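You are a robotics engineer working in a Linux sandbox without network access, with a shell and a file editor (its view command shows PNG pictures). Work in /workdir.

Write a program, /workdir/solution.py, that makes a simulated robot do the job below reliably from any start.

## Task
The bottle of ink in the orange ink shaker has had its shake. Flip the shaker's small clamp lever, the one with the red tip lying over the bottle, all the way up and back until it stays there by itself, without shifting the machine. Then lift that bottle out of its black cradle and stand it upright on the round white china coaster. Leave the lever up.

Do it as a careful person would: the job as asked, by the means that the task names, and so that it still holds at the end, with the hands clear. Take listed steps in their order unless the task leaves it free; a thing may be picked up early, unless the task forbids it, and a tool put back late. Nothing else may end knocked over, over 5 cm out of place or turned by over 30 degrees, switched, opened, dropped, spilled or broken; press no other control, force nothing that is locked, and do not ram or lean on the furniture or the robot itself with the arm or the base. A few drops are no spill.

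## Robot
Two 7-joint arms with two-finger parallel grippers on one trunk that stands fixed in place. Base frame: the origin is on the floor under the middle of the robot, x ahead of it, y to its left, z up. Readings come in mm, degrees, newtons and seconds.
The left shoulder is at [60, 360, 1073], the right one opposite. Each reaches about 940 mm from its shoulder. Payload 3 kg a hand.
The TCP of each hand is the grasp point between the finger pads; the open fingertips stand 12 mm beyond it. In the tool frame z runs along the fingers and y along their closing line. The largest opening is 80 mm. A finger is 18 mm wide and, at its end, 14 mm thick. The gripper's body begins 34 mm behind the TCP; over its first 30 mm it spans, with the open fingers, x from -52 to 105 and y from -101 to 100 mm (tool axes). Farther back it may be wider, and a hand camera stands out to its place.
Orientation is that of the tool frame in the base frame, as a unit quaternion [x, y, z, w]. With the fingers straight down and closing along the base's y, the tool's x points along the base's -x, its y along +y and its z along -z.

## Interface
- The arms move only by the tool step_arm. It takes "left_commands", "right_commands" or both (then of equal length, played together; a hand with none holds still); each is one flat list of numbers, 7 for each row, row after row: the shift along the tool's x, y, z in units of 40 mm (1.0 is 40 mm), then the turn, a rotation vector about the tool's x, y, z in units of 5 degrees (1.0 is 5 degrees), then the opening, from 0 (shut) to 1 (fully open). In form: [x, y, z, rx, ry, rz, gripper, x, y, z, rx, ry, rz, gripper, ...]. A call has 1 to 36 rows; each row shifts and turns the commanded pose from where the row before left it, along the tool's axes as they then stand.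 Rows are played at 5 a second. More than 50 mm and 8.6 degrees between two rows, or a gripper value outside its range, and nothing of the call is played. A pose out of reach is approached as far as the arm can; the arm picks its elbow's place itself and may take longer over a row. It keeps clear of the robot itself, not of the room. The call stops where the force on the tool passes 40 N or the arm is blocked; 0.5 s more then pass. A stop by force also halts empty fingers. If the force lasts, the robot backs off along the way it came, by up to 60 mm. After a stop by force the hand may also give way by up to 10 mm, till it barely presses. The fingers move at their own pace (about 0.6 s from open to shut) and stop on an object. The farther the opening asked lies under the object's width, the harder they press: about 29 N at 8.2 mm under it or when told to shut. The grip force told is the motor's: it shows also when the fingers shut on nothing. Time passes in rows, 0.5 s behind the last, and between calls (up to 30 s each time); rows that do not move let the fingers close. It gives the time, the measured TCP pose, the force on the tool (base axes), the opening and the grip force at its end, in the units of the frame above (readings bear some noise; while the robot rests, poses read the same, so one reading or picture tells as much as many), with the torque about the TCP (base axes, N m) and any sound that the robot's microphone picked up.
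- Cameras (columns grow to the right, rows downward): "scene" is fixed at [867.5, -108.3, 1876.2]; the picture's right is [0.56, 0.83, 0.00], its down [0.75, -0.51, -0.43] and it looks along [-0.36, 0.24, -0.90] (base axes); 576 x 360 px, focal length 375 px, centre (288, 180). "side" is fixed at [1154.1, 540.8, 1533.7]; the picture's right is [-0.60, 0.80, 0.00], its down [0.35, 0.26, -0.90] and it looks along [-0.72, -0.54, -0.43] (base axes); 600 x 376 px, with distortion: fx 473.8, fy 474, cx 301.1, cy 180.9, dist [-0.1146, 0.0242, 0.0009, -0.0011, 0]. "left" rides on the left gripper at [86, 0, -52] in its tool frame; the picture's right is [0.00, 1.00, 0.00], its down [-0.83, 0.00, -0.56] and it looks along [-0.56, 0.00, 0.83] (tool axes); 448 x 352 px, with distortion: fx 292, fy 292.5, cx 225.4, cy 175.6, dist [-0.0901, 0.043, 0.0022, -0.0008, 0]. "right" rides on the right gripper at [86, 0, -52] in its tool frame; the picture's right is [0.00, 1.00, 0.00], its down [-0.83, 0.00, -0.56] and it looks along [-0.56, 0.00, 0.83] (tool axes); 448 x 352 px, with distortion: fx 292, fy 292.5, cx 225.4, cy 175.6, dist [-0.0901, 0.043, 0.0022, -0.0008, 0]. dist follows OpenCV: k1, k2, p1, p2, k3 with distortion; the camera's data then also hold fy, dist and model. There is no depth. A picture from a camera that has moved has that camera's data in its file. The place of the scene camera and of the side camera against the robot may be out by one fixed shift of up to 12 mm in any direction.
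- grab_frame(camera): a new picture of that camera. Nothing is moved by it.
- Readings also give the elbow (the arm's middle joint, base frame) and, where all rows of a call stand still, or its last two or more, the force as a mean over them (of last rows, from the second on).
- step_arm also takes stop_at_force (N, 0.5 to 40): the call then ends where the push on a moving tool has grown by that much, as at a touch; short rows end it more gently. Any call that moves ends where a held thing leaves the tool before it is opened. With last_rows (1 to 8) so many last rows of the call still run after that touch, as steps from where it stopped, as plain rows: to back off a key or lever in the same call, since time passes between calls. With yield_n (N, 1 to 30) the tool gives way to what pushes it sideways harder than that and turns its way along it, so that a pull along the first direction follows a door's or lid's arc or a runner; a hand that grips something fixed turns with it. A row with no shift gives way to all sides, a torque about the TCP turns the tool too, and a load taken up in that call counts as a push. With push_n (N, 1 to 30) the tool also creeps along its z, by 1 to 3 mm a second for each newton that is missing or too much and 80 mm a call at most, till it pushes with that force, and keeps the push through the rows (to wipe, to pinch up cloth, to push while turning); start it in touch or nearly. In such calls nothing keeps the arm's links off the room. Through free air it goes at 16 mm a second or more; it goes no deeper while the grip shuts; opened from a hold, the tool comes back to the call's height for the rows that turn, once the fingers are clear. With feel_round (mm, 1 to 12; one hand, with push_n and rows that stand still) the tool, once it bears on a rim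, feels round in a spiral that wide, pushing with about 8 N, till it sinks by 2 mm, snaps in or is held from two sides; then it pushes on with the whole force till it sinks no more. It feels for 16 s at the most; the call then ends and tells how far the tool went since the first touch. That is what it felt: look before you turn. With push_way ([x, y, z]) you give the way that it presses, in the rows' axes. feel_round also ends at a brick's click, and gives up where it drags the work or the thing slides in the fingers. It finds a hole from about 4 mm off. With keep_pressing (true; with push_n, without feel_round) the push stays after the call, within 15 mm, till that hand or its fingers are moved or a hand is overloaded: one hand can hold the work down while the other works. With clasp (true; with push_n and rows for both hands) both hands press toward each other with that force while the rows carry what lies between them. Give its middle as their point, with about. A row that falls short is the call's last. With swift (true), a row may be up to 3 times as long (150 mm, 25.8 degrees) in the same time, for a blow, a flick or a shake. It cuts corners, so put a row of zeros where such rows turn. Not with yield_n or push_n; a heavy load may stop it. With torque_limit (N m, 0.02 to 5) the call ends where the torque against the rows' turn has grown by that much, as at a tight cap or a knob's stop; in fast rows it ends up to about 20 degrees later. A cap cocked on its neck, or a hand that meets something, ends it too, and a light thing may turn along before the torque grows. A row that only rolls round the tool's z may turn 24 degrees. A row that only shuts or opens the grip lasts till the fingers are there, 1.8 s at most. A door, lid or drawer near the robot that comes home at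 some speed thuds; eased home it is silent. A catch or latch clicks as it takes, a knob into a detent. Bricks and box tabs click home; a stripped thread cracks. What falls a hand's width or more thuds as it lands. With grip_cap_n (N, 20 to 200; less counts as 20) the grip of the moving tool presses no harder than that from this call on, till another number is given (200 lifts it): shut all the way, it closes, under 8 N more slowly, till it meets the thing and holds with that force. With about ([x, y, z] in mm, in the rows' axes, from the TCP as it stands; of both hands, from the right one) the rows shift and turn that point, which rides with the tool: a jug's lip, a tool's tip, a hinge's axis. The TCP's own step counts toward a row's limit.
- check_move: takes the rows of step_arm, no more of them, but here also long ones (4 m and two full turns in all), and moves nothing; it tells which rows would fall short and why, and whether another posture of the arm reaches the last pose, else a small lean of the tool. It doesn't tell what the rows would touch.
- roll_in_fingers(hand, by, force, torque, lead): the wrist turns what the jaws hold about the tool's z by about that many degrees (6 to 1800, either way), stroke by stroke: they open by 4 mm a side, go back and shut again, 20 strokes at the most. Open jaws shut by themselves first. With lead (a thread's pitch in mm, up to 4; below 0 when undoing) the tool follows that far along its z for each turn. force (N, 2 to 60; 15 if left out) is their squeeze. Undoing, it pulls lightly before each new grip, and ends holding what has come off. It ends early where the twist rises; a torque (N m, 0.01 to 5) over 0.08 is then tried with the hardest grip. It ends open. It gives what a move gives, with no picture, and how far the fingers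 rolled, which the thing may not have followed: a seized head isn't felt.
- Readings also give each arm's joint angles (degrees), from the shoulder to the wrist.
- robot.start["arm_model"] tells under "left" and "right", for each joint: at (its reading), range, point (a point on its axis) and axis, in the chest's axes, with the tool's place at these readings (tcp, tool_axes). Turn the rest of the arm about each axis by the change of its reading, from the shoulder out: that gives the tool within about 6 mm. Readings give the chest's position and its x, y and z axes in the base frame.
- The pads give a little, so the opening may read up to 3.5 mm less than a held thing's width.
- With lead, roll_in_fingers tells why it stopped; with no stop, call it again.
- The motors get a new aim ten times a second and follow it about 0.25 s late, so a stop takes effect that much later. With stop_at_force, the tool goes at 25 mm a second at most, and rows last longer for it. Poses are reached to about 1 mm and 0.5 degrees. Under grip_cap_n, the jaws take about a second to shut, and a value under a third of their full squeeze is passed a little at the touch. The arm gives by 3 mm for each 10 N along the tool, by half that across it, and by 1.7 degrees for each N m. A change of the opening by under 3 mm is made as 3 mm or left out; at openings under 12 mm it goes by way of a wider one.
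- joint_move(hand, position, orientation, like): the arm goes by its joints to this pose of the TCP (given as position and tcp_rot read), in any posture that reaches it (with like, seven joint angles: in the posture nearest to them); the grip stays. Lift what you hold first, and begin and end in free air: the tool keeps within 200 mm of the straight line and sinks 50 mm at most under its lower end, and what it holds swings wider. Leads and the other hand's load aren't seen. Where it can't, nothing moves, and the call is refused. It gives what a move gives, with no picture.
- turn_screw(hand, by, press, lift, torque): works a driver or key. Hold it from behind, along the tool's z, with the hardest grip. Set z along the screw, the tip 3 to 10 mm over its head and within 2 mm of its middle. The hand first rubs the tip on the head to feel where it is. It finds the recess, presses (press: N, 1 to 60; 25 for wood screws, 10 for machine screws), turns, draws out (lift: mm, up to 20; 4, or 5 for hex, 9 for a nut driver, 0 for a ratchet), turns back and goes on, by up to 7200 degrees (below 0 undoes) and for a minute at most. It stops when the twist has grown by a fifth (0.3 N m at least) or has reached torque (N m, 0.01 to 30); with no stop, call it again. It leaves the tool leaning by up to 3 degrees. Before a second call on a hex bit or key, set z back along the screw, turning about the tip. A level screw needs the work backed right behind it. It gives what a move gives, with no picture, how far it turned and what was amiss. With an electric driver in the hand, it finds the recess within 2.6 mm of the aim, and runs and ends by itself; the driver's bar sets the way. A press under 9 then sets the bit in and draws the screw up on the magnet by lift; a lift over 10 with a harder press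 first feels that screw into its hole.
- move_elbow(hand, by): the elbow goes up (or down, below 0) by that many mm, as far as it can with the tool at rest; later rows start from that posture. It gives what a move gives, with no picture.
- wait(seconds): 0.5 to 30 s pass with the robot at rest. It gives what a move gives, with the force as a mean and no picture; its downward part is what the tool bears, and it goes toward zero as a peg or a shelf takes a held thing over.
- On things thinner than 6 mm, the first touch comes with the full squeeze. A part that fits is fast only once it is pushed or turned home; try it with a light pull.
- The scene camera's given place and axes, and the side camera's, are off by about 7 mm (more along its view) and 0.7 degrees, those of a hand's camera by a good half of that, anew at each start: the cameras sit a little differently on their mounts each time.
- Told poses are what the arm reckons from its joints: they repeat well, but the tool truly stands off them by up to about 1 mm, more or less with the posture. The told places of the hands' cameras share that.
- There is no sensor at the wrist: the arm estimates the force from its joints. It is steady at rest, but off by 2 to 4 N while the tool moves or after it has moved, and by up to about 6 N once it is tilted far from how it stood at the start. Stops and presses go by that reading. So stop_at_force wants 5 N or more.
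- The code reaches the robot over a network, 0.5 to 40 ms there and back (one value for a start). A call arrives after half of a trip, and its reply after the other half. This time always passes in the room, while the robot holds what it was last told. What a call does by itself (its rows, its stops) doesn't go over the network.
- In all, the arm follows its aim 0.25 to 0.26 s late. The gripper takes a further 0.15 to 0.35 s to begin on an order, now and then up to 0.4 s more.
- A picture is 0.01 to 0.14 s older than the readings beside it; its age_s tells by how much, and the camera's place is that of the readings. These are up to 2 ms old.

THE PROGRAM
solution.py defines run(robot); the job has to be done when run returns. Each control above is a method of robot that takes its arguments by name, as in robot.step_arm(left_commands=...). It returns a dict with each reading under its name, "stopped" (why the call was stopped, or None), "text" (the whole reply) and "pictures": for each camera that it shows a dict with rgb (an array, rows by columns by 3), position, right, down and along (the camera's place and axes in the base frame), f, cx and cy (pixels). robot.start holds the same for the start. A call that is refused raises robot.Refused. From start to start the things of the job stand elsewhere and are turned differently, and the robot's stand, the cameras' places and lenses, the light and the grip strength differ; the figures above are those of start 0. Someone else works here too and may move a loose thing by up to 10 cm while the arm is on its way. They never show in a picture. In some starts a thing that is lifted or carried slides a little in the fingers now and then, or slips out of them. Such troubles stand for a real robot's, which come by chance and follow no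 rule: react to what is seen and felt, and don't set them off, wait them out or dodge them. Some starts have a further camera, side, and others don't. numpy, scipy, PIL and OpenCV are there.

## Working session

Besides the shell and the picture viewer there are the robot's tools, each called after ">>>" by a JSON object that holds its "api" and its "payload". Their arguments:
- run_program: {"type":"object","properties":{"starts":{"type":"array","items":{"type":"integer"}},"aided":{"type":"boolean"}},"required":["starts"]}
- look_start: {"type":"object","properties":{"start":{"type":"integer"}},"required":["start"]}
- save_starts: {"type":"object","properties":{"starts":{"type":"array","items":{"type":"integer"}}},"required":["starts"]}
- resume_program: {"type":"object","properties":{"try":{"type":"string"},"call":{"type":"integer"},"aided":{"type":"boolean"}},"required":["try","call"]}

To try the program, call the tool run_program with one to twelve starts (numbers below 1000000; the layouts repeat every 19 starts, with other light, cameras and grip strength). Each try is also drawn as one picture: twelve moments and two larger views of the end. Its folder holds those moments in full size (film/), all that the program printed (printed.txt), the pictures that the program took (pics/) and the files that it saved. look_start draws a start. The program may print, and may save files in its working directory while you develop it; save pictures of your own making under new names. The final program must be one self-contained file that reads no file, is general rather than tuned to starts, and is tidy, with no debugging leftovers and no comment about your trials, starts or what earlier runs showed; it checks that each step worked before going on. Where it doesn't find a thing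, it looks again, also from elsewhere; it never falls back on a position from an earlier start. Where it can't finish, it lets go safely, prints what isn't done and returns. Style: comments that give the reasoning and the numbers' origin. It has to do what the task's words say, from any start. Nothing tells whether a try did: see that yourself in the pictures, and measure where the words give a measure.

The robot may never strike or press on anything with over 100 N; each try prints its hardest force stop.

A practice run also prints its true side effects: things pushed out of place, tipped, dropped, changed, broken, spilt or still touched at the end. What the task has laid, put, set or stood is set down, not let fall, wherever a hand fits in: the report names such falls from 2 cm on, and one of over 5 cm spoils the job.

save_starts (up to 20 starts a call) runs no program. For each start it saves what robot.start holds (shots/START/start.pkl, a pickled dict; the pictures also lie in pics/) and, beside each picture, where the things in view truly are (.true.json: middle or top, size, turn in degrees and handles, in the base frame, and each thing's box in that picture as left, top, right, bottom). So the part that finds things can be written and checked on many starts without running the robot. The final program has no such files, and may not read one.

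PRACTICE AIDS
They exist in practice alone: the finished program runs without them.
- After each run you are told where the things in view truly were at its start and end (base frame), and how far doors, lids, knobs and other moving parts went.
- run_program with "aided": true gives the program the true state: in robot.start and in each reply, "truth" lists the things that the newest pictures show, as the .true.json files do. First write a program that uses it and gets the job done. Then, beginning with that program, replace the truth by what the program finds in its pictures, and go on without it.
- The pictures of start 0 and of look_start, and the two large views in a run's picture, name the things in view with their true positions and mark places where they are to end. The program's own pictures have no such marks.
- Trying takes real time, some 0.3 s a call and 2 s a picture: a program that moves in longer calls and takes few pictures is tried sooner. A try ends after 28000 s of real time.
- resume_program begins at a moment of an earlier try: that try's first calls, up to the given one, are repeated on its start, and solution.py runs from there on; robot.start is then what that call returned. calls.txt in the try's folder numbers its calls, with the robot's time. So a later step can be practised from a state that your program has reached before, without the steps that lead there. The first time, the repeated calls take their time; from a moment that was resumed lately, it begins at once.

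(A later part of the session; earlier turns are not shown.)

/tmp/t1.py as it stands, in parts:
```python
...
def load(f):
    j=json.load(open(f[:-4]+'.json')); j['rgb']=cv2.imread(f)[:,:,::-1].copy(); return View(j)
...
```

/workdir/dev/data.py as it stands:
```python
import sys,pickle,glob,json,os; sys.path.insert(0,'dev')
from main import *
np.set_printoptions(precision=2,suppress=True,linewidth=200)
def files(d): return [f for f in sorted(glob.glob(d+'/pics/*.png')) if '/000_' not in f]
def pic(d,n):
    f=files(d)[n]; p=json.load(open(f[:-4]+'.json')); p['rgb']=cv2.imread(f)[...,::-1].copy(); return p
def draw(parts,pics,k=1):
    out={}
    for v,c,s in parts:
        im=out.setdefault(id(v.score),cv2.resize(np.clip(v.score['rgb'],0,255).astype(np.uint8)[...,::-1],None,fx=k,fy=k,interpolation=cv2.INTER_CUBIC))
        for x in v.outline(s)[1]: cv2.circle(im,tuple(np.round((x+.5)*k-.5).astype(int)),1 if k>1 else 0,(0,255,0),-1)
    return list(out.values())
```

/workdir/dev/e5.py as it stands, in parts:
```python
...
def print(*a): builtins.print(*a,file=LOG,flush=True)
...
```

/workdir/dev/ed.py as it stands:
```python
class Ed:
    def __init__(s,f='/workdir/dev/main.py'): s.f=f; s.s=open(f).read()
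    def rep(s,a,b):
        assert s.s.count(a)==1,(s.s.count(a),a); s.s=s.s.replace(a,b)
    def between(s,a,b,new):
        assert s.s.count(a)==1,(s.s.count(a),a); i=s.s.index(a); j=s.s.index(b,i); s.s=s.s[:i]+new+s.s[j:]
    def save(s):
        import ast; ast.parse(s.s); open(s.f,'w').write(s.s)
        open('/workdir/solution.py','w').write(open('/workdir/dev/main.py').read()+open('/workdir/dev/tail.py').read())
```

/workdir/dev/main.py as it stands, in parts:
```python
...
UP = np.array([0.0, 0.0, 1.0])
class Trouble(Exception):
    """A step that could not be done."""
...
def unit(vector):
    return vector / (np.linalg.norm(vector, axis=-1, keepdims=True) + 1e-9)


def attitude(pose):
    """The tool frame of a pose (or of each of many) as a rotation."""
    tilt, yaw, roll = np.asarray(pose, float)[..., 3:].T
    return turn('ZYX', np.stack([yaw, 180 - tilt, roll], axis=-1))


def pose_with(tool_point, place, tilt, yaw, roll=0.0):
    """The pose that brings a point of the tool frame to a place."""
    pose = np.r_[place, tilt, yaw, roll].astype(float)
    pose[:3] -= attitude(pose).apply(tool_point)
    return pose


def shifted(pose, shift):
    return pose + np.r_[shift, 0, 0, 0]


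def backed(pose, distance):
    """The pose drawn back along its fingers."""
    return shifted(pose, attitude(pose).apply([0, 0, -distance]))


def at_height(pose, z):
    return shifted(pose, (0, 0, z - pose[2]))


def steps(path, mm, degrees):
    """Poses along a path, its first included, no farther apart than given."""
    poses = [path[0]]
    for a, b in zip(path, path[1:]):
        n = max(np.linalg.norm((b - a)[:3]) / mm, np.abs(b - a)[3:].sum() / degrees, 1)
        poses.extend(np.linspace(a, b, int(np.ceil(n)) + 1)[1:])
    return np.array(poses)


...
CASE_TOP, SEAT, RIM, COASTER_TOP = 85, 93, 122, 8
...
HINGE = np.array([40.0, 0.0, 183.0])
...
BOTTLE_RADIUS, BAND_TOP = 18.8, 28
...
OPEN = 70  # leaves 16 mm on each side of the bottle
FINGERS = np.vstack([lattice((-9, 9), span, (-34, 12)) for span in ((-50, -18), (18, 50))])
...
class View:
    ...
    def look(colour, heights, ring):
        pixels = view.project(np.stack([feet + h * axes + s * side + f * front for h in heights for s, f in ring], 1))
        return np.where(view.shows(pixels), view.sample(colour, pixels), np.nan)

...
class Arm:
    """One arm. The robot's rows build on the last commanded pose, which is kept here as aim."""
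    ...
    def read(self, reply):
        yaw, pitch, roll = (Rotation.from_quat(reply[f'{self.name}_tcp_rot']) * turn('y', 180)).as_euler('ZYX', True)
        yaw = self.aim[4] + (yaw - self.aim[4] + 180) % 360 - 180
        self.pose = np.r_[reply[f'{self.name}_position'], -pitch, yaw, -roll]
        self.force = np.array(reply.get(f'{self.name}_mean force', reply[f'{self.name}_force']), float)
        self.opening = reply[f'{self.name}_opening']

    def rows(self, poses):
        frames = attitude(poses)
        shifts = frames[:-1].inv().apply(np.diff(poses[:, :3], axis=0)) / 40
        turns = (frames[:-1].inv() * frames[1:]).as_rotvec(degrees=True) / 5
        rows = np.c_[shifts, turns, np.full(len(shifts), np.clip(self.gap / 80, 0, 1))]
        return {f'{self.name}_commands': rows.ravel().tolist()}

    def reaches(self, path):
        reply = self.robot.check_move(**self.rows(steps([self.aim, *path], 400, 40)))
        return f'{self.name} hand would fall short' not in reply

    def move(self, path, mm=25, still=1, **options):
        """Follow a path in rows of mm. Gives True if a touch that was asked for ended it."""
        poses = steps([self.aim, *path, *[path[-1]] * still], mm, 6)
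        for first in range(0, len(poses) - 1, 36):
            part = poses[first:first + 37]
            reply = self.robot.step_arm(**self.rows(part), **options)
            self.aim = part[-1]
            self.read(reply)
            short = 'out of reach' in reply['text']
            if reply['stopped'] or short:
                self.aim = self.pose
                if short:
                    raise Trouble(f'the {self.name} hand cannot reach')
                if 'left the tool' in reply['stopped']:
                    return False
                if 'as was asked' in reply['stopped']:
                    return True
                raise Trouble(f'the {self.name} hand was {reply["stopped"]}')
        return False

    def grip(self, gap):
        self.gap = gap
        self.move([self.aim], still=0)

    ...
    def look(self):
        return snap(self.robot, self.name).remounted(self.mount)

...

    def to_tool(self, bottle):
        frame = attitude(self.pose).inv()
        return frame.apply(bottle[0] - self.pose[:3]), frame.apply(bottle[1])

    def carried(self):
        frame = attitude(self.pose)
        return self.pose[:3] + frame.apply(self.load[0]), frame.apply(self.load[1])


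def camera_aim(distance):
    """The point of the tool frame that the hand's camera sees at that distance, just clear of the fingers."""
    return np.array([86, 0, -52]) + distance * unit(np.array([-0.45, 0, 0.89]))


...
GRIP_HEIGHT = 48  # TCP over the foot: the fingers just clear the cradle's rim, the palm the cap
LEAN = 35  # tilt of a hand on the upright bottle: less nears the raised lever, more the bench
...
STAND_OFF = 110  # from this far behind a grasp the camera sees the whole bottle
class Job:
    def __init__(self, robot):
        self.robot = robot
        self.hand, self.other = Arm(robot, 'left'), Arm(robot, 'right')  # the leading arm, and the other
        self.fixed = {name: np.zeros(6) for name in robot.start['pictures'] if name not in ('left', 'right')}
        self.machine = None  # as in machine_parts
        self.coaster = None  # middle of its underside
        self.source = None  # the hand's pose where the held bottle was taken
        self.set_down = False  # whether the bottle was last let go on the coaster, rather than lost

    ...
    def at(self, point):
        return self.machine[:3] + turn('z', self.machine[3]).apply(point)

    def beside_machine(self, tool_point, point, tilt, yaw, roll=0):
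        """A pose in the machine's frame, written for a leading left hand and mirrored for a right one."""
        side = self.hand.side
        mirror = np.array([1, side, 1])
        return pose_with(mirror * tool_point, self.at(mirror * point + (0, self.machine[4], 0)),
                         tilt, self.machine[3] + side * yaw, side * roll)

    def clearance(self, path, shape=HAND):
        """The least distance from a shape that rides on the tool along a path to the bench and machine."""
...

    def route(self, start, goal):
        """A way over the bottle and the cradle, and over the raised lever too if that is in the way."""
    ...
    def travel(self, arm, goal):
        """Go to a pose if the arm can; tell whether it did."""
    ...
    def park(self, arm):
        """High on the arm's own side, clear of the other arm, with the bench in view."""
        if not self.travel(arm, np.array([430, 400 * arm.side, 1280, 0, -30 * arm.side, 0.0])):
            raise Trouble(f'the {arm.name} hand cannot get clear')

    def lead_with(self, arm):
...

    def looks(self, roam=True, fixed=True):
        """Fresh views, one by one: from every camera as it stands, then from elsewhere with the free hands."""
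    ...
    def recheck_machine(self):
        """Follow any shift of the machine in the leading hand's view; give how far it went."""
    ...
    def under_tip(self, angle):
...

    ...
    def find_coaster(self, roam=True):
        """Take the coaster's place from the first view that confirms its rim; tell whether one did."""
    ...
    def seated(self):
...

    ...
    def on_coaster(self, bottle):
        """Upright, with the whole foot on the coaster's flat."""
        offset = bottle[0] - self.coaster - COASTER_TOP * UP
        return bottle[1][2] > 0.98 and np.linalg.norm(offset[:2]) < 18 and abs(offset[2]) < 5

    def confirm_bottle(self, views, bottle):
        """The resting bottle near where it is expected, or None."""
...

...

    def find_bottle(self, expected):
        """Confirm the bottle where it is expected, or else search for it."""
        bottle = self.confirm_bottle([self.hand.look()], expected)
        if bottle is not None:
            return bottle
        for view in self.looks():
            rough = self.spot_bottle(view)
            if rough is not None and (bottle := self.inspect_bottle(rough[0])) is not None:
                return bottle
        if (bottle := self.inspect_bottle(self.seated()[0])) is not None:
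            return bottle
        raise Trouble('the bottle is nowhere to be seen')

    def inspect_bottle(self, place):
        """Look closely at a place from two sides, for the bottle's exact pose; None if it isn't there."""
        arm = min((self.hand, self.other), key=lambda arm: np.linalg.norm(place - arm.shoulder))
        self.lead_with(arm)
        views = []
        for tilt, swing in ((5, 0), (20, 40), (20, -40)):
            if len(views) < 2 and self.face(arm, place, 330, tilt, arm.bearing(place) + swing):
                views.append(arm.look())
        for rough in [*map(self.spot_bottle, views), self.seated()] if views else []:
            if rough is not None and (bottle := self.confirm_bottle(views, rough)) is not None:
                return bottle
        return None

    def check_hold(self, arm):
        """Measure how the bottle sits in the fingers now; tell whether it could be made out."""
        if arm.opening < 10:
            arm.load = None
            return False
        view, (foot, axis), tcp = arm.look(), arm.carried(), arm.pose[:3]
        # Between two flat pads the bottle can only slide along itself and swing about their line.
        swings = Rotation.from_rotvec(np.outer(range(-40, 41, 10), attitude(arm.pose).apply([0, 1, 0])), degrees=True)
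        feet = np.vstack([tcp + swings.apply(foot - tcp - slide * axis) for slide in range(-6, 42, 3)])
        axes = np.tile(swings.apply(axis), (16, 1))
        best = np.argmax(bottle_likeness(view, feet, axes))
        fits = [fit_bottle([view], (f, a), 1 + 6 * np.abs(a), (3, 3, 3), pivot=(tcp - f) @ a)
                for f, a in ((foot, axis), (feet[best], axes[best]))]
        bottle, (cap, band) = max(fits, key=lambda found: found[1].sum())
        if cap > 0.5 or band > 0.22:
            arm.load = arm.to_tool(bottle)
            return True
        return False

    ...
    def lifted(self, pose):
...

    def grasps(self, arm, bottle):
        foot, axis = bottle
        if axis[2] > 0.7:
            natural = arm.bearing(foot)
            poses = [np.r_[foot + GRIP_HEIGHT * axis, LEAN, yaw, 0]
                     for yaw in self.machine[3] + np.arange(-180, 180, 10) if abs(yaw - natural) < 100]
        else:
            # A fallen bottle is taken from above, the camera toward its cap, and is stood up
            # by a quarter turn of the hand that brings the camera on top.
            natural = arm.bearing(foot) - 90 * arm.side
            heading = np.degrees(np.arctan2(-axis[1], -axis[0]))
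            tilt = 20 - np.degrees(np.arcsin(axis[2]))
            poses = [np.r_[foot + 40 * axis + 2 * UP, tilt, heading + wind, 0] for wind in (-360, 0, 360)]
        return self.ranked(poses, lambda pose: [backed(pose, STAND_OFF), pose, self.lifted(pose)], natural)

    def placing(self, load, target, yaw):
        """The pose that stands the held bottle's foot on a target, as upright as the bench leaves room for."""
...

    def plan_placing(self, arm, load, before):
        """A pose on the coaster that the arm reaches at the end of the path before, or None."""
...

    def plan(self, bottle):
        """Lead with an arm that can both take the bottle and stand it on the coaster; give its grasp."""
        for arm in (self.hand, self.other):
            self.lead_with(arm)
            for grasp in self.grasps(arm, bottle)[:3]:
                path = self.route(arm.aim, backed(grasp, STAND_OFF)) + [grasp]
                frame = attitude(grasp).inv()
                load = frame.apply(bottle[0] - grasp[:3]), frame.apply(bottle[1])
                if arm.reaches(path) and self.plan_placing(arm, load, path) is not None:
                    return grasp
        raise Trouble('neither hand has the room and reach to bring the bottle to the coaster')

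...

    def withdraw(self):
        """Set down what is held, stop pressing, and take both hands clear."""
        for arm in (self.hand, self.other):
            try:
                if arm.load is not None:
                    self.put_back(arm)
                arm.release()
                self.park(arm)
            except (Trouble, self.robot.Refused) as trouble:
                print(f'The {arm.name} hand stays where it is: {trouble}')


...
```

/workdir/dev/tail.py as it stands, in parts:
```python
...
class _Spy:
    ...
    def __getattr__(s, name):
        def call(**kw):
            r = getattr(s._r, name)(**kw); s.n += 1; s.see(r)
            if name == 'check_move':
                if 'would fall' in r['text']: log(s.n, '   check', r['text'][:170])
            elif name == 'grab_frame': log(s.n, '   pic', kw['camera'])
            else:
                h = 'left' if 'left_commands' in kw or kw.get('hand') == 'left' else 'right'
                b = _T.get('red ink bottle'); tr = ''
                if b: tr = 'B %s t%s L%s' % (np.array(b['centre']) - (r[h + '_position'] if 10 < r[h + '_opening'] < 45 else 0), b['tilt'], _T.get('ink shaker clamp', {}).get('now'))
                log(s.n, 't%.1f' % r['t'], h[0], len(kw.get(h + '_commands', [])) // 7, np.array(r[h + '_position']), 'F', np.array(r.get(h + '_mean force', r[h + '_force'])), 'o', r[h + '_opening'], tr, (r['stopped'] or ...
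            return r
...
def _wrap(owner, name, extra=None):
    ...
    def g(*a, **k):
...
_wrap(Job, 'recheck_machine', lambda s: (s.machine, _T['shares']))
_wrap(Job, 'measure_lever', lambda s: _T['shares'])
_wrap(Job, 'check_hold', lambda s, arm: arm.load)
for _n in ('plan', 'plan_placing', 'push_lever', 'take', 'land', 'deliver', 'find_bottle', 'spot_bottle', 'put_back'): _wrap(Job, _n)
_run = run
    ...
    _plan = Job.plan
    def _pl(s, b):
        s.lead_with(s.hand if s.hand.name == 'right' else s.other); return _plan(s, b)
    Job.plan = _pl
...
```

>>> {"api": "save_starts", "payload": {"starts": [2005]}}

```text
shots/2005: start.pkl, pics/000_scene.true.json, pics/000_right.true.json, pics/000_left.true.json, pics/000_side.true.json
```

```bash
cd /workdir && cat dev/main.py > solution.py; cat >> solution.py <<'EOF'

def run(robot):
    print(robot.start['text'][:900])
    print(robot.start.get('arm_model'))
    arm = Arm(robot, 'left')
    r = robot.wait(seconds=0.5); print(r['left_joint angles'], r['left_elbow'])
    for d in ((-20, 0, 0), (-100, 0, 0), (0, 0, -100), (-200, 200, 0)):
        print(d, robot.check_move(**arm.rows(steps([arm.aim, shifted(arm.aim, d)], 400, 40))))
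        print(d, robot.check_move(**arm.rows(steps([arm.aim, shifted(arm.aim, d)], 20, 40))))
EOF
```

```text
(no output)
```

>>> {"api": "resume_program", "payload": {"try": "016_start2005", "call": 8, "aided": true}}

```text
start 2005: the program ran to its end; ended at 9 s after 9 calls; force stops 0; side effects: none; picture: runs/018_start2005/film.png
truly, at the start (base frame, mm): ink shaker clamp middle [768.0, 130.0, 1065.0], turned to -2.5 degrees (shut -100.0, open 0.0); red ink bottle middle [786.0, 130.0, 1014.0], turned 90.0 degrees; china coaster middle [719.0, -136.0, 884.0], turned -156.0 degrees; ink shaker power switch middle [671.0, 170.0, 923.0], turned to 0.0 degrees (shut 0.0, open 90.0)
truly, at the end (base frame, mm): ink shaker clamp middle [768.0, 130.0, 1065.0], turned to -2.5 degrees (shut -100.0, open 0.0); red ink bottle middle [786.0, 130.0, 1014.0], turned 90.0 degrees; china coaster middle [719.0, -136.0, 884.0], turned -156.0 degrees; ink shaker cradle middle [799.0, 130.0, 992.0], slid to -0.0 (shut -6.0, open 6.0); ink shaker power switch middle [671.0, 170.0, 923.0], turned to 0.0 degrees (shut 0.0, open 90.0); ink shaker middle [786.0, 130.0, 922.0], turned -90.0 degrees
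truly, parts that move: ink shaker clamp turns from -100 (shut) to 0 (open) degrees: -2.5 at the start, -2.5 to -2.5 on the way, -2.5 at the end; ink shaker power switch turns from 0 (shut) to 90 (open) degrees: 0 at the start, 0 to 0 on the way, 0 at the end; ink shaker cradle slides from -6 (shut) to 6 (open) mm: -0 at the start, -0 to -0 on the way, -0 at the end
065.0], 'handles': [[741.0, 130.0, 1067.0]], 'moves': 'turns', 'axis': [0.0, -1.0, 0.0], 'pivot': [826.0, 130.0, 1063.0], 'now': -2.5, 'shut_open': [-100.0, 0.0]}, {'name': 'red ink bottle', 'centre': [786.0, 130.0, 1014.0], 'size': [37.0, 37.0, 82.0], 'yaw': 90.0, 'tilt': 0, 'foot_top_z': [973.0, 1055.0]}, {'name': 'china coaster', 'centre': [719.0, -136.0, 884.0], 'size': [87.0, 87.0, 8.0], 'yaw': -156.0, 'tilt': 0, 'foot_top_z': [880.0, 888.0]}, {'name': 'ink shaker cradle', 'centre': [799.0, 130.0, 992.0], 'moves': 'slides', 'axis': [0.0, -1.0, 0.0], 'now': -0.0, 'shut_open': [-6.0, 6.0]}, {'name': 'ink shaker power switch', 'centre': [671.0, 170.0, 923.0], 'handles': [[668.0, 170.0, 923.0]], 'moves': 'turns', 'axis': [1.0, 0.0, 0.0], 'pivot': [686.0, 170.0, 923.0], 'now': 0.0, 'shut_open': [0.0, 90.0]}, {'name': 'ink shaker', 'centre': [786.0, 130.0, 922.0], 'size': [170.0, 200.0, 85.0], 'yaw': -90.0, 'tilt': 0, 'foot_top_z': [880.0, 965.0]}], 'pictures': {}}
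(-200, 200, 0) {'stopped': None, 'text': 'left hand would fall short: row 2, 3, 4, 5, 6, 7, 8, 9, 10, 11, 12, 13, 14, 15 (row 2: joint 4 at its end (1 is at the shoulder); short by 17.0 mm and 0.0 degrees; another posture of the arm reaches the last pose)', 'left hand would fall short': 'row 2, 3, 4, 5, 6, 7, 8, 9, 10, 11, 12, 13, 14, 15 (row 2: joint 4 at its end (1 is at the shoulder); short by 17.0 mm and 0.0 degrees; another posture of the arm reaches the last pose)', 'truth': [{'name': 'ink shaker clamp', 'centre': [768.0, 130.0, 1065.0], 'handles': [[741.0, 130.0, 1067.0]], 'moves': 'turns', 'axis': [0.0, -1.0, 0.0], 'pivot': [826.0, 130.0, 1063.0], 'now': -2.5, 'shut_open': [-100.0, 0.0]}, {'name': 'red ink bottle', 'centre': [786.0, 130.0, 1014.0], 'size': [37.0, 37.0, 82.0], 'yaw': 90.0, 'tilt': 0, 'foot_top_z': [973.0, 1055.0]}, {'name': 'china coaster', 'centre': [719.0, -136.0, 884.0], 'size': [87.0, 87.0, 8.0], 'yaw': -156.0, 'tilt': 0, 'foot_top_z': [880.0, 888.0]}, {'name': 'ink shaker cradle', 'centre': [799.0, 130.0, 992.0], 'moves': 'slides', 'axis': [0.0, -1.0, 0.0], 'now': -0.0, 'shut_open': [-6.0, 6.0]}, {'name': 'ink shaker power switch', 'centre': [671.0, 170.0, 923.0], 'handles': [[668.0, 170.0, 923.0]], 'moves': 'turns', 'axis': [1.0, 0.0, 0.0], 'pivot': [686.0, 170.0, 923.0], 'now': 0.0, 'shut_open': [0.0, 90.0]}, {'name': 'ink shaker', 'centre': [786.0, 130.0, 922.0], 'size': [170.0, 200.0, 85.0], 'yaw': -90.0, 'tilt': 0, 'foot_top_z': [880.0, 965.0]}], 'pictures': {}}
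```

```bash
cd /workdir && sed -e "s/, 'truth'.*//" -e "s/'left hand would fall short': .*//" runs/018_start2005/printed.txt | cut -c1-1500; python3 - <<'EOF'
import pickle,numpy as np
np.set_printoptions(precision=2,suppress=True,linewidth=200)
st=pickle.load(open('/workdir/shots/2005/start.pkl','rb'))
print(st['left_joint angles'],st['right_joint angles'],st['left_position'],st['right_position'])
m=st['arm_model']['left']
for k,v in m.items(): print(k,v)
EOF
```

```text
t: 8.3
left_position: [695.2, 126.7, 1280.5]
left_tcp_rot: [0.001, 1.0, -0.003, 0.002]
left_force: [0.3, -0.3, 1.2]
left_mean force: [0.08, 0.01, 0.72]
left_moment: [0.07, -0.04, -0.05]
left_opening: 80.0
left_gripper_force: 0.1
left_joint angles: [12.9, 43.5, 26.3, 22.6, -19.6, 115.2, 23.8]
left_elbow: [315.9, 264.1, 1250.9]
right_position: [429.5, -400.8, 1280.0]
right_tcp_rot: [-0.257, 0.966, 0.0, 0.002]
right_force: [-0.1, 0.6, 0.0]
right_mean force: [0.25, 0.64, -0.19]
right_moment: [-0.11, -0.12, -0.25]
right_opening: 80.0
right_gripper_force: 0.1
right_joint angles: [12.8, -32.9, -13.1, 118.8, -7.0, 93.2, -28.5]
right_elbow: [-38.0, -401.2, 1381.8]
left joints allow a turn about the tool's z of: [0.0, 0.0]
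chest position: [0.2, -0.2, 1073.0]
chest axes: [[1.0, 0.0, 0.0], [0.0, 1.0, 0.0], [0.0, 0.0, 1.0]]
{'left': {'at': [2.42, -14.21, 5.4, 97.52, 1.35, 96.67, 7.82], 'range': [[-164.0, 164.0], [-99.0, 99.0], [-164.0, 164.0], [6.0, 174.0], [-164.0, 164.0], [-33.0, 179.0], [-209.0, 119.0]], 'point': [[60.0, 360.0, 0.0], [60.0, 360.0, 0.0], [-17.5, 363.3, 306.3], [61.7, 352.2, 326.5], [429.9, 299.7, 452.8], [429.9, 299.7, 452.8], [517.0, 287.7, 345.7]], 'axis': [[0.0, 0.0, -1.0], [0.0423, 0.9991, 0.0], [0.2453, -0.0104, -0.9694], [0.1332, 0.9908, 0.0231], [-0.9841, 0.135, -0.1155], [0.1359, 0.9907, -0.0003], [0.0007, 0.0002, 1.0]], 'slides': [False, False, False, False, False, False, False], 'tcp': [516.9, 287.7, 245.7], 'tool_axes': [[-1.0, -0.0001, 0.0007], [-0.0001, 1.0, -0.0002], [-0.0007, -0.0002, -1.0]]}, 'right': {'at': [17.0, -9.78, 6.27, 90.24, 1.21, 99.57, 23.4], 'range': [[-164.0, 164.0], [-99.0, 99.0], [-164.0, 164.0], [6.0, 174.0], [-164.0, 164.0], [-33.0, 179.0], [-209.0, 119.0]], 'point': [[60.0, -360.0, 0.0], [60.0, -360.0, 0.0], [8.7, -375.7, 311.4], [83.3, -343.5, 325.3], [417.9, -197.3, 470.0], [417.9, -197.3, 470.0], [498.5, -162.2, 362.8]], 'axis': [[0.0, 0.0, 1.0], [-0.2923, 0.9563, 0.0], [-0.1625, -0.0497, 0.9855], [-0.3935, 0.9191, -0.0186], [0.9055, 0.391, 0.1648], [-0.3968, 0.9179, 0.0023], [-0.0023, 0.0015, -1.0]], 'slides': [False, False, False, False, False, False, False], 'tcp': [498.2, -162.0, 262.8], 'tool_axes': [[-1.0, 0.0004, 0.0023], [0.0004, 1.0, 0.0015], [-0.0023, 0.0015, -1.0]]}}
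[12.9, 43.5, 26.3, 22.6, -19.6, 115.2, 23.8] [315.9, 264.1, 1250.9]
(-20, 0, 0) {'stopped': None, 'text': 'every row is in reach', 'every row is in reach': ''
(-20, 0, 0) {'stopped': None, 'text': 'every row is in reach', 'every row is in reach': ''
(-100, 0, 0) {'stopped': None, 'text': 'left hand would fall short: row 1 (row 1: joint 4 at its end (1 is at the shoulder); short by 79.0 mm and 0.0 degrees; another posture of the arm reaches the last pose)', 
(-100, 0, 0) {'stopped': None, 'text': 'left hand would fall short: row 2, 3, 4, 5 (row 2: joint 4 at its end (1 is at the shoulder); short by 20.0 mm and 0.0 degrees; another posture of the arm reaches the last pose)', 
(0, 0, -100) {'stopped': None, 'text': 'left hand would fall short: row 1 (row 1: joint 4 at its end (1 is at the shoulder); short by 73.0 mm and 0.0 degrees; another posture of the arm reaches the last pose)', 
(0, 0, -100) {'stopped': None, 'text': 'left hand would fall short: row 2, 3, 4, 5 (row 2: joint 4 at its end (1 is at the shoulder); short by 11.0 mm and 0.0 degrees; another posture of the arm reaches the last pose)', 
(-200, 200, 0) {'stopped': None, 'text': 'left hand would fall short: row 1 (row 1: joint 4 at its end (1 is at the shoulder); short by 261.0 mm and 0.0 degrees; another posture of the arm reaches the last pose)', 
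(-200, 200, 0) {'stopped': None, 'text': 'left hand would fall short: row 2, 3, 4, 5, 6, 7, 8, 9, 10, 11, 12, 13, 14, 15 (row 2: joint 4 at its end (1 is at the shoulder); short by 17.0 mm and 0.0 degrees; another posture of the arm reaches the last pose)', 
[2.4, -14.2, 5.4, 97.5, 1.3, 96.7, 7.8] [17.0, -9.8, 6.3, 90.2, 1.2, 99.6, 23.4] [516.9, 287.8, 1318.7] [498.3, -161.8, 1335.7]
at [2.42, -14.21, 5.4, 97.52, 1.35, 96.67, 7.82]
range [[-164.0, 164.0], [-99.0, 99.0], [-164.0, 164.0], [6.0, 174.0], [-164.0, 164.0], [-33.0, 179.0], [-209.0, 119.0]]
point [[60.0, 360.0, 0.0], [60.0, 360.0, 0.0], [-17.5, 363.3, 306.3], [61.7, 352.2, 326.5], [429.9, 299.7, 452.8], [429.9, 299.7, 452.8], [517.0, 287.7, 345.7]]
axis [[0.0, 0.0, -1.0], [0.0423, 0.9991, 0.0], [0.2453, -0.0104, -0.9694], [0.1332, 0.9908, 0.0231], [-0.9841, 0.135, -0.1155], [0.1359, 0.9907, -0.0003], [0.0007, 0.0002, 1.0]]
slides [False, False, False, False, False, False, False]
tcp [516.9, 287.7, 245.7]
tool_axes [[-1.0, -0.0001, 0.0007], [-0.0001, 1.0, -0.0002], [-0.0007, -0.0002, -1.0]]
```

```bash
cd /workdir && cat > /tmp/t2.py <<'EOF'
import sys; sys.path.insert(0,'dev')
from data import *
class A: 
    def __init__(s,side): s.side=side; s.shoulder=np.array([60,360*side,1073]); s.name=side
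    bearing=Arm.bearing
def stretch(arm,pose):
    x,y,z=attitude(pose).inv().apply(pose[:3]-arm.shoulder); return np.hypot(np.hypot(x,y)-88,z-207)
J=Job.__new__(Job); J.hand,J.other=A(1),A(-1)
for O in ((786,180),(786,80),(736,180),(736,80)):
    J.machine=np.r_[O,880,0,0,2.5]; L,R=J.hand,J.other
    V=lambda d,t,y: pose_with(camera_aim(d),J.at((-10,0,120)),t,y)
    print(O,'survey L',[round(stretch(L,V(*a))) for a in ((380,0,0),(380,10,0),(250,20,-60),(250,30,25))],'R',[round(stretch(R,V(*a))) for a in ((380,10,35),(380,20,35),(380,30,35),(300,35,70))],
      'hold',round(stretch(R,J.beside_machine((9,0,12),(-62,-48,85),57,90))),'push',[round(stretch(L,J.under_tip(a))) for a in (0,50,110)],
      'grasp',[round(stretch(a,np.r_[O,z,35,0,0])) for a in (L,R) for z in (1021,1095)],'check',round(stretch(L,pose_with(camera_aim(260),J.at(HINGE+(0,0,50)),25,-50))))
print(round(stretch(L,np.array([695.3,126.7,1280.5,0,0,0]))), round(stretch(L,np.array([568,-285,1095,35,-52,0]))), round(stretch(L,np.array([748,-78,1095,35,37,0]))))
for x, y, yaw in ((450, 300, 0), (520, 80, -10), (620, 250, -45), (520, 520, 20)): print(round(stretch(L,np.array([x,y,1330,0,yaw,0.]))))
# the lying bottle that had no plan
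J.machine=np.array([737.99,130.5,879.3,-0.19,-0.04,99.3]); foot=np.array([608.26,-20.62,898.12]); axis=unit(np.array([-0.87,0.48,0.01]))
h=np.degrees(np.arctan2(-axis[1],-axis[0]))
for t in (0,10,20,30):
  for g in (40,48):
    p=np.r_[foot+g*axis+2*UP,t,h,0]; print(t,g,J.clearance([p],FINGERS).round(1),J.clearance([p]).round(1),J.clearance([backed(p,110),p,J.lifted(p)]).round(1))
EOF
python3 /tmp/t2.py; sed -n '/> plan \[607/,/land True/p' runs/016_start2010/log.txt | grep -v "check \|pic \|coaster" | cut -c1-170 | head -34
```

```text
(786, 180) survey L [707, 621, 610, 549] R [746, 655, 567, 633] hold 652 push [476, 514, 600] grasp [564, 578, 738, 750] check 660
(786, 80) survey L [735, 652, 623, 597] R [699, 608, 519, 600] hold 613 push [504, 539, 623] grasp [598, 611, 677, 689] check 670
(736, 180) survey L [669, 585, 565, 508] R [713, 622, 534, 590] hold 609 push [427, 466, 553] grasp [517, 532, 701, 713] check 618
(736, 80) survey L [698, 618, 579, 560] R [664, 572, 483, 556] hold 566 push [458, 494, 577] grasp [553, 568, 637, 650] check 629
720 646 717
556
647
670
612
0 40 9.2 0.0 0.0
0 48 9.3 0.0 0.0
10 40 7.8 0.0 0.0
10 48 7.9 0.4 0.4
20 40 6.9 0.0 0.0
20 48 6.9 6.7 6.7
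30 40 6.3 0.0 0.0
30 48 6.4 0.0 0.0
  > plan [607.36 -66.2  899.65  19.9   -2.98   0.  ] 
90 t101.4 r 19 [ 569.8  -64.3 1003. ] F [ 0.2  1.2 -0.4] o 70.1 B [606. -68. 899.] t90 L-100.0   
  > fit_bottle (([646.73 -68.23 898.44], [-1.    0.05  0.01]), [1.  0.3]) 
92 t102.8 r 4 [590.3 -65.3 948. ] F [-0.6  0.7  0.4] o 70.1 B [606. -68. 899.] t90 L-100.0   
93 t105.8 r 12 [606.4 -66.3 901.5] F [0.6 0.1 0.2] o 70.1 B [606. -68. 899.] t90 L-100.0   
94 t107.4 r 1 [606.3 -66.3 901.4] F [0.6 0.2 0.2] o 36.7 B [-0.3 -0.7 -2.4] t90 L-100.0   
95 t113.1 r 26 [ 606.2  -66.4 1092.7] F [ 0.2  2.  -3.8] o 36.3 B [-0.2 -0.6 -4.7] t88 L-100.0   
  > fit_bottle (([ 646.39  -68.53 1088.97], [-1.    0.07 -0.  ]), [0.93 0.02]) 
  > fit_bottle (([ 630.49  -67.79 1068.33], [-0.76  0.05  0.65]), [0. 0.]) 
  > check_hold True ([-36.57  -0.03  17.23], [ 0.94  0.02 -0.34])
  > take True 
  > plan_placing [ 647.44 -142.95  926.74  -70.1   190.22    0.  ] 
99 t121.1 r 36 [ 636.4 -122.6 1092.1] F [ 0.2  1.  -2.6] o 36.1 B [ 5.6 -5.4 -9.1] t15 L-100.0   
100 t124.4 r 14 [ 647.5 -143.8 1092.2] F [-0.8  3.7 -2.4] o 36.1 B [10.5  1.8 -5.2] t9 L-100.0   
  > fit_bottle (([ 650.97 -144.16 1046.69], [0.01 0.02 1.  ]), [0.72 0.  ]) 
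  > fit_bottle (([ 663.27 -140.84 1013.37], [-0.17 -0.05  0.98]), [0.12 0.  ]) 
  > check_hold True ([-41.5    1.23  18.95], [ 0.94 -0.03 -0.33])
102 t130.6 r 28 [ 646.4 -143.   957.9] F [ 1.   3.4 -0.4] o 36.1 B [10.6  1.  -5.9] t10 L-100.0   
  > fit_bottle (([ 650.86 -142.47  912.54], [-0.01  0.01  1.  ]), [0.72 0.02]) 
  > fit_bottle (([ 650.86 -142.54  912.5 ], [-0.01  0.01  1.  ]), [0.72 0.02]) 
  > check_hold True ([-41.22   0.48  19.44], [ 0.94 -0.02 -0.34])
106 t132.3 r 5 [ 644.2 -143.8  941.7] F [-0.5  4.2 -1.6] o 36.1 B [10.8  1.8 -5.7] t9 L-100.0   
107 t134.1 r 19 [ 644.5 -143.7  937.1] F [-0.5  2.4 -0.4] o 36.1 B [10.5  1.7 -6.1] t9 L-100.0 stopped in row 6 (right hand): the force on the tool changed by as much as 
  > fit_bottle (([ 648.75 -142.5   891.73], [0. 0. 1.]), [0.74 0.  ]) 
  > fit_bottle (([ 665.8  -140.59  895.17], [-0.33 -0.04  0.94]), [0.1 0. ]) 
  > check_hold True ([-41.17  -0.48  19.56], [ 0.94 -0.   -0.34])
  > land False 
112 t137.3 r 12 [ 645.3 -144.7 1093.2] F [-0.4  3.1 -2.5] o 36.1 B [10.7  1.7 -5.2] t9 L-100.0   
  > plan_placing [ 644.3  -142.35  931.84  -70.31  190.4     0.  ] 
117 t138.6 r 3 [ 644.9 -143.  1093.8] F [-0.1  3.2 -2.6] o 36.1 B [11.1  2.  -5.8] t10 L-100.0   
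  > fit_bottle (([ 649.72 -141.59 1048.39], [-0.01  0.    1.  ]), [0.74 0.  ]) 
  > fit_bottle (([ 704.09 -131.21 1037.25], [-0.64 -0.12  0.76]), [0.24 0.  ]) 
  > check_hold True ([-41.07  -0.37  20.01], [ 0.94 -0.01 -0.34])
119 t144.8 r 28 [ 645.  -142.4  958.6] F [ 0.3  3.1 -0.2] o 36.1 B [11.   1.4 -5.6] t9 L-100.0   
```

```bash
cd /workdir && cat > /tmp/e7.py <<'EOF'
import sys; sys.path.insert(0,'dev')
from ed import Ed
e=Ed()
e.rep('''    def reaches(self, path):
        reply''','''    def reaches(self, path):
        # By the arm model the wrist lies 207 mm behind the TCP and 88 mm aside, and at most 719 mm
        # from the shoulder. Near that limit the elbow may snap through, and then cannot bend back.
        poses = steps([self.aim, *path], 25, 6)
        x, y, z = attitude(poses).inv().apply(poses[:, :3] - self.shoulder).T
        stretch = np.hypot(np.hypot(x, y) - 88, z - 207)
        if stretch.max() > max(700, stretch[0] + 1):
            return False
        reply''')
e.rep('''    def grip(self, gap):''','''    def unwind(self, pose):
        """Go to a pose by the joints, into the posture most like the one that the arm began in."""
        reply = self.robot.joint_move(hand=self.name, position=pose[:3].tolist(),
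                                      orientation=attitude(pose).as_quat().tolist(),
                                      like=self.robot.start[f'{self.name}_joint angles'])
        self.aim = pose
        self.read(reply)
        if reply['stopped']:
            self.aim = self.pose
            raise Trouble(f'the {self.name} hand was {reply["stopped"]}')

    def grip(self, gap):''')
e.rep('''        if not self.travel(arm, np.array([430, 400 * arm.side, 1280, 0, -30 * arm.side, 0.0])):
            raise Trouble(f'the {arm.name} hand cannot get clear')
''','''        goal = np.array([430, 400 * arm.side, 1280, 0, -30 * arm.side, 0.0])
        if not self.travel(arm, goal):  # a joint is at its end, and going by the joints needs free air
            above = at_height(arm.aim, max(arm.aim[2], goal[2] - 50))
            if not any(self.travel(arm, shifted(above, (-back, 0, 0))) for back in (0, 80, 160)):
                raise Trouble(f'the {arm.name} hand cannot get clear')
            arm.unwind(goal)
''')
e.rep("abs(offset[2]) < 5","abs(offset[2]) < 10")
e.rep("""            poses = [np.r_[foot + 40 * axis + 2 * UP, tilt, heading + wind, 0] for wind in (-360, 0, 360)]""",
"""            poses = [np.r_[foot + along * axis + 2 * UP, tilt, heading + wind, 0]
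                     for along in (42, 50) for wind in (-360, 0, 360)]""")
e.rep("for grasp in self.grasps(arm, bottle)[:3]:","for grasp in self.grasps(arm, bottle)[:5]:")
s=open('dev/tail.py').read()
s=s.replace("'o', r[h + '_opening'], tr,","'o', r[h + '_opening'], 'q4', r[h + '_joint angles'][3], tr,")
open('dev/tail.py','w').write(s)
e.save()
EOF
python3 /tmp/e7.py; cat dev/main.py > solution.py; cat >> solution.py <<'EOF'

def run(robot):
    job = Job(robot); job.machine = np.array([786, 130, 880, 0, 0, 2.5])
    robot.start['left_joint angles'] = [2.4, -14.2, 5.4, 97.5, 1.3, 96.7, 7.8]
    job.park(job.hand); print(job.hand.pose, job.hand.aim)
    job.hand.move([shifted(job.hand.aim, (20, 0, 0))]); print(job.hand.pose, robot.wait(seconds=0.5)['left_joint angles'])
EOF
```

```text
(no output)
```

>>> {"api": "resume_program", "payload": {"try": "016_start2005", "call": 8}}

```text
start 2005: the program ran to its end; ended at 14 s after 4 calls; force stops 0; side effects: none; picture: runs/019_start2005/film.png
truly, at the start (base frame, mm): ink shaker clamp middle [768.0, 130.0, 1065.0], turned to -2.5 degrees (shut -100.0, open 0.0); red ink bottle middle [786.0, 130.0, 1014.0], turned 90.0 degrees; china coaster middle [719.0, -136.0, 884.0], turned -156.0 degrees; ink shaker power switch middle [671.0, 170.0, 923.0], turned to 0.0 degrees (shut 0.0, open 90.0)
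truly, at the end (base frame, mm): ink shaker clamp middle [768.0, 130.0, 1065.0], turned to -2.5 degrees (shut -100.0, open 0.0); red ink bottle middle [786.0, 130.0, 1014.0], turned 90.0 degrees; china coaster middle [719.0, -136.0, 884.0], turned -156.0 degrees
truly, parts that move: ink shaker clamp turns from -100 (shut) to 0 (open) degrees: -2.5 at the start, -2.5 to -2.5 on the way, -2.5 at the end; ink shaker power switch turns from 0 (shut) to 90 (open) degrees: 0 at the start, 0 to 0 on the way, 0 at the end; ink shaker cradle slides from -6 (shut) to 6 (open) mm: -0 at the start, -0 to -0 on the way, -0 at the end
[ 4.29900000e+02  3.99700000e+02  1.28000000e+03  1.27222187e-14
 -2.99071295e+01 -2.54444375e-14] [ 430.  400. 1280.    0.  -30.    0.]
[ 4.50400000e+02  4.00000000e+02  1.27980000e+03  1.27222187e-14
 -2.99071295e+01 -2.54444375e-14] [29.7, -32.2, -24.8, 115.7, -13.0, 93.9, -22.4]
```

```bash
cd /workdir && cat > /tmp/e8.py <<'EOF'
import sys; sys.path.insert(0,'dev')
from ed import Ed
e=Ed()
e.rep('''                if 'left the tool' in reply['stopped']:
                    return False
''','''                if 'left the tool' in reply['stopped']:
                    self.grip(self.gap)  # the opening then tells whether the fingers caught it again
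                    return False
''')
e.rep('''        self.source = None  # the hand's pose where the held bottle was taken
''','''        self.bottle = None  # where it last rested
        self.source = None  # the hand's pose where it was taken
''')
e.between("    def find_bottle(self, expected):","    def inspect_bottle(self, place):",'''    def find_bottle(self):
        """Confirm the bottle where it last rested, or else search for it."""
        bottle = self.confirm_bottle([self.hand.look()], self.bottle or self.seated())
        if bottle is None:
            leads = (rough[0] for rough in map(self.spot_bottle, self.looks()) if rough is not None)
            places = itertools.chain(leads, [self.seated()[0]])  # the cradle would hide the red band
            bottle = next(filter(None, map(self.inspect_bottle, places)), None)
        if bottle is None:
            raise Trouble('the bottle is nowhere to be seen')
        self.bottle = bottle

''')
e.between("    def plan(self, bottle):","    def withdraw(self):",'''    def plan(self):
        """Lead with an arm that can both take the bottle and stand it on the coaster; give its grasp."""
        for arm in (self.hand, self.other):
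            self.lead_with(arm)
            for grasp in self.grasps(arm)[:5]:
                path = self.route(arm.aim, backed(grasp, STAND_OFF)) + [grasp]
                if arm.reaches(path) and self.plan_placing(arm, to_tool(grasp, self.bottle), path) is not None:
                    return grasp
        raise Trouble('neither hand has the room and reach to bring the bottle to the coaster')

    def take(self, fussy):
        """Grasp and lift the bottle; tell whether it is well held. If not, the hand ends empty and backed off."""
        grasp = self.plan()
        arm = self.hand
        arm.gap = OPEN
        self.travel(arm, backed(grasp, STAND_OFF))
        seen = self.confirm_bottle([arm.look()], self.bottle)
        if seen is None:
            return False
        grasp = shifted(grasp, seen[0] - self.bottle[0] + GRIP_HEIGHT * (seen[1] - self.bottle[1]))
        arm.move([backed(grasp, 50)], mm=15, still=0)
        if not arm.move([grasp], mm=5, stop_at_force=10):
            arm.grip(0)
        if abs(arm.opening - 2 * BOTTLE_RADIUS) < 4:
            foot, axis = arm.load = to_tool(arm.pose, seen)
            self.source, self.set_down = grasp, False
            arm.move([self.lifted(grasp)], mm=8)
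            # After a slide of 6 mm a third of the pads has left the straight wall, so grip anew;
            # but a bottle that has swung would not go back where it was.
            loose = not self.check_hold(arm) or np.linalg.norm(arm.load[0] - foot) > 6 and arm.load[1] @ axis > 0.995
            if arm.load is not None and arm.pose[2] > self.lifted(grasp)[2] - 5 and not (loose and fussy):
                return True
        self.put_back(arm)
        return False

    def carry(self, arm, goal):
        """Bring the bottle over a pose, going on after any slip; tell whether it is still held."""
        goal = self.lifted(goal)
        while arm.load is not None and not np.allclose(arm.aim[:2], goal[:2], atol=3):
            arm.move([self.lifted(arm.aim), goal], mm=15)
            self.check_hold(arm)
        return arm.load is not None

    def let_go(self, arm):
        arm.grip(OPEN)
        arm.load = None
        arm.move([backed(arm.aim, STAND_OFF)], mm=15)

    def put_back(self, arm):
        """Lower what is held where it was taken, till it rests there, and let go."""
        if self.carry(arm, self.source):
            arm.move([shifted(self.source, -6 * UP)], mm=2.5, still=0, stop_at_force=6)
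        self.let_go(arm)

    def deliver(self):
        """Stand the held bottle on the coaster, following that if it has been moved; or else put it back."""
        arm = self.hand
        for _ in range(4):
            place = self.plan_placing(arm, arm.load, [arm.aim])
            if place is None or not self.carry(arm, place):
                break
            if self.land(arm, place[4]):
                self.bottle, self.set_down = (arm.carried()[0], UP), True
                self.let_go(arm)
                return
            arm.move([self.lifted(arm.aim)], mm=15)
            self.check_hold(arm)
            if arm.load is None or not self.find_coaster():
                break
        self.put_back(arm)

    def land(self, arm, yaw):
        """From above the coaster, lower the bottle till it rests on it; tell whether it does."""
        def lower(height, **options):
            goal = self.placing(arm.load, self.coaster + (COASTER_TOP + height) * UP, yaw)
            touched = arm.move([goal], **options)
            self.check_hold(arm)
            return touched

        # With the foot 28 mm up, the camera sees the coaster's whole rim below the bottle.
        aimed = self.coaster
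        lower(28, mm=5, stop_at_force=10)
        if arm.load is None or not self.find_coaster(roam=False) or np.linalg.norm(self.coaster - aimed) > 15:
            return False
        lower(12, mm=4, still=0, stop_at_force=10)
        if arm.load is None or not lower(-16, mm=1.5, still=0, stop_at_force=6) or arm.load is None:
            return False
        # A touch alone may be the hand's on something else: the foot has to be seen down as well.
        self.find_coaster(roam=False)
        foot, axis = arm.carried()
        return axis[2] > 0.95 and self.on_coaster((foot, UP))

    def move_bottle(self):
        self.park(self.other)
        if not self.find_coaster():
            raise Trouble('the coaster is nowhere to be seen')
        if self.travel(self.hand, backed(np.r_[self.at((0, 0, SEAT + GRIP_HEIGHT)), LEAN, self.machine[3], 0], STAND_OFF)):
            self.recheck_machine()
        for attempt in range(7):
            self.find_bottle()
            if self.find_coaster(roam=attempt == 0) and self.set_down and self.on_coaster(self.bottle):
                return
            if attempt < 6 and self.take(fussy=attempt < 3):
                self.deliver()
        raise Trouble('the bottle does not stand on the coaster')

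''')
e.rep('''    def grasps(self, arm, bottle):
        foot, axis = bottle
''','''    def grasps(self, arm):
        foot, axis = self.bottle
''')
e.rep('''    def to_tool(self, bottle):
        frame = attitude(self.pose).inv()
        return frame.apply(bottle[0] - self.pose[:3]), frame.apply(bottle[1])

''','')
e.rep('''def steps(path, mm, degrees):''','''def to_tool(pose, bottle):
    """A bottle's pose in the tool frame."""
    frame = attitude(pose).inv()
    return frame.apply(bottle[0] - pose[:3]), frame.apply(bottle[1])


def steps(path, mm, degrees):''')
e.rep("arm.load = arm.to_tool(bottle)","arm.load = to_tool(arm.pose, bottle)")
s=open('dev/tail.py').read()
s=s.replace("""    def _pl(s, b):
        s.lead_with(s.hand if s.hand.name == 'right' else s.other); return _plan(s, b)""","""    def _pl(s):
        s.lead_with(s.hand if s.hand.name == 'right' else s.other); return _plan(s)""")
s=s.replace("'deliver', 'find_bottle', 'spot_bottle'","'deliver', 'spot_bottle'").replace("_wrap(Job, 'measure_lever'","_wrap(Job, 'find_bottle', lambda s: s.bottle)\n_wrap(Job, 'measure_lever'")
open('dev/tail.py','w').write(s)
e.save()
EOF
python3 /tmp/e8.py; python3 -m pyflakes dev/main.py 2>&1 | head; cat > dev/modes.json <<'EOF'
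{"2000":"drop 0.3","2001":"drop 0.7","2005":"moved -50 -60","2013":"drop 0.5","2014":"moved 20 -90","2015":"drop 0.15","2016":"drop 0.4","2017":"drop 0.8"}
EOF
```

```text
python3.13: No module named pyflakes
```

```bash
cd /workdir && python3 - <<'EOF'
import sys; sys.path.insert(0,'dev')
from ed import Ed
e=Ed()
e.rep("not np.allclose(arm.aim[:2], goal[:2], atol=3):","not np.allclose(at_height(arm.aim, goal[2]), goal, atol=3):")
e.save()
EOF
```

```text
(no output)
```

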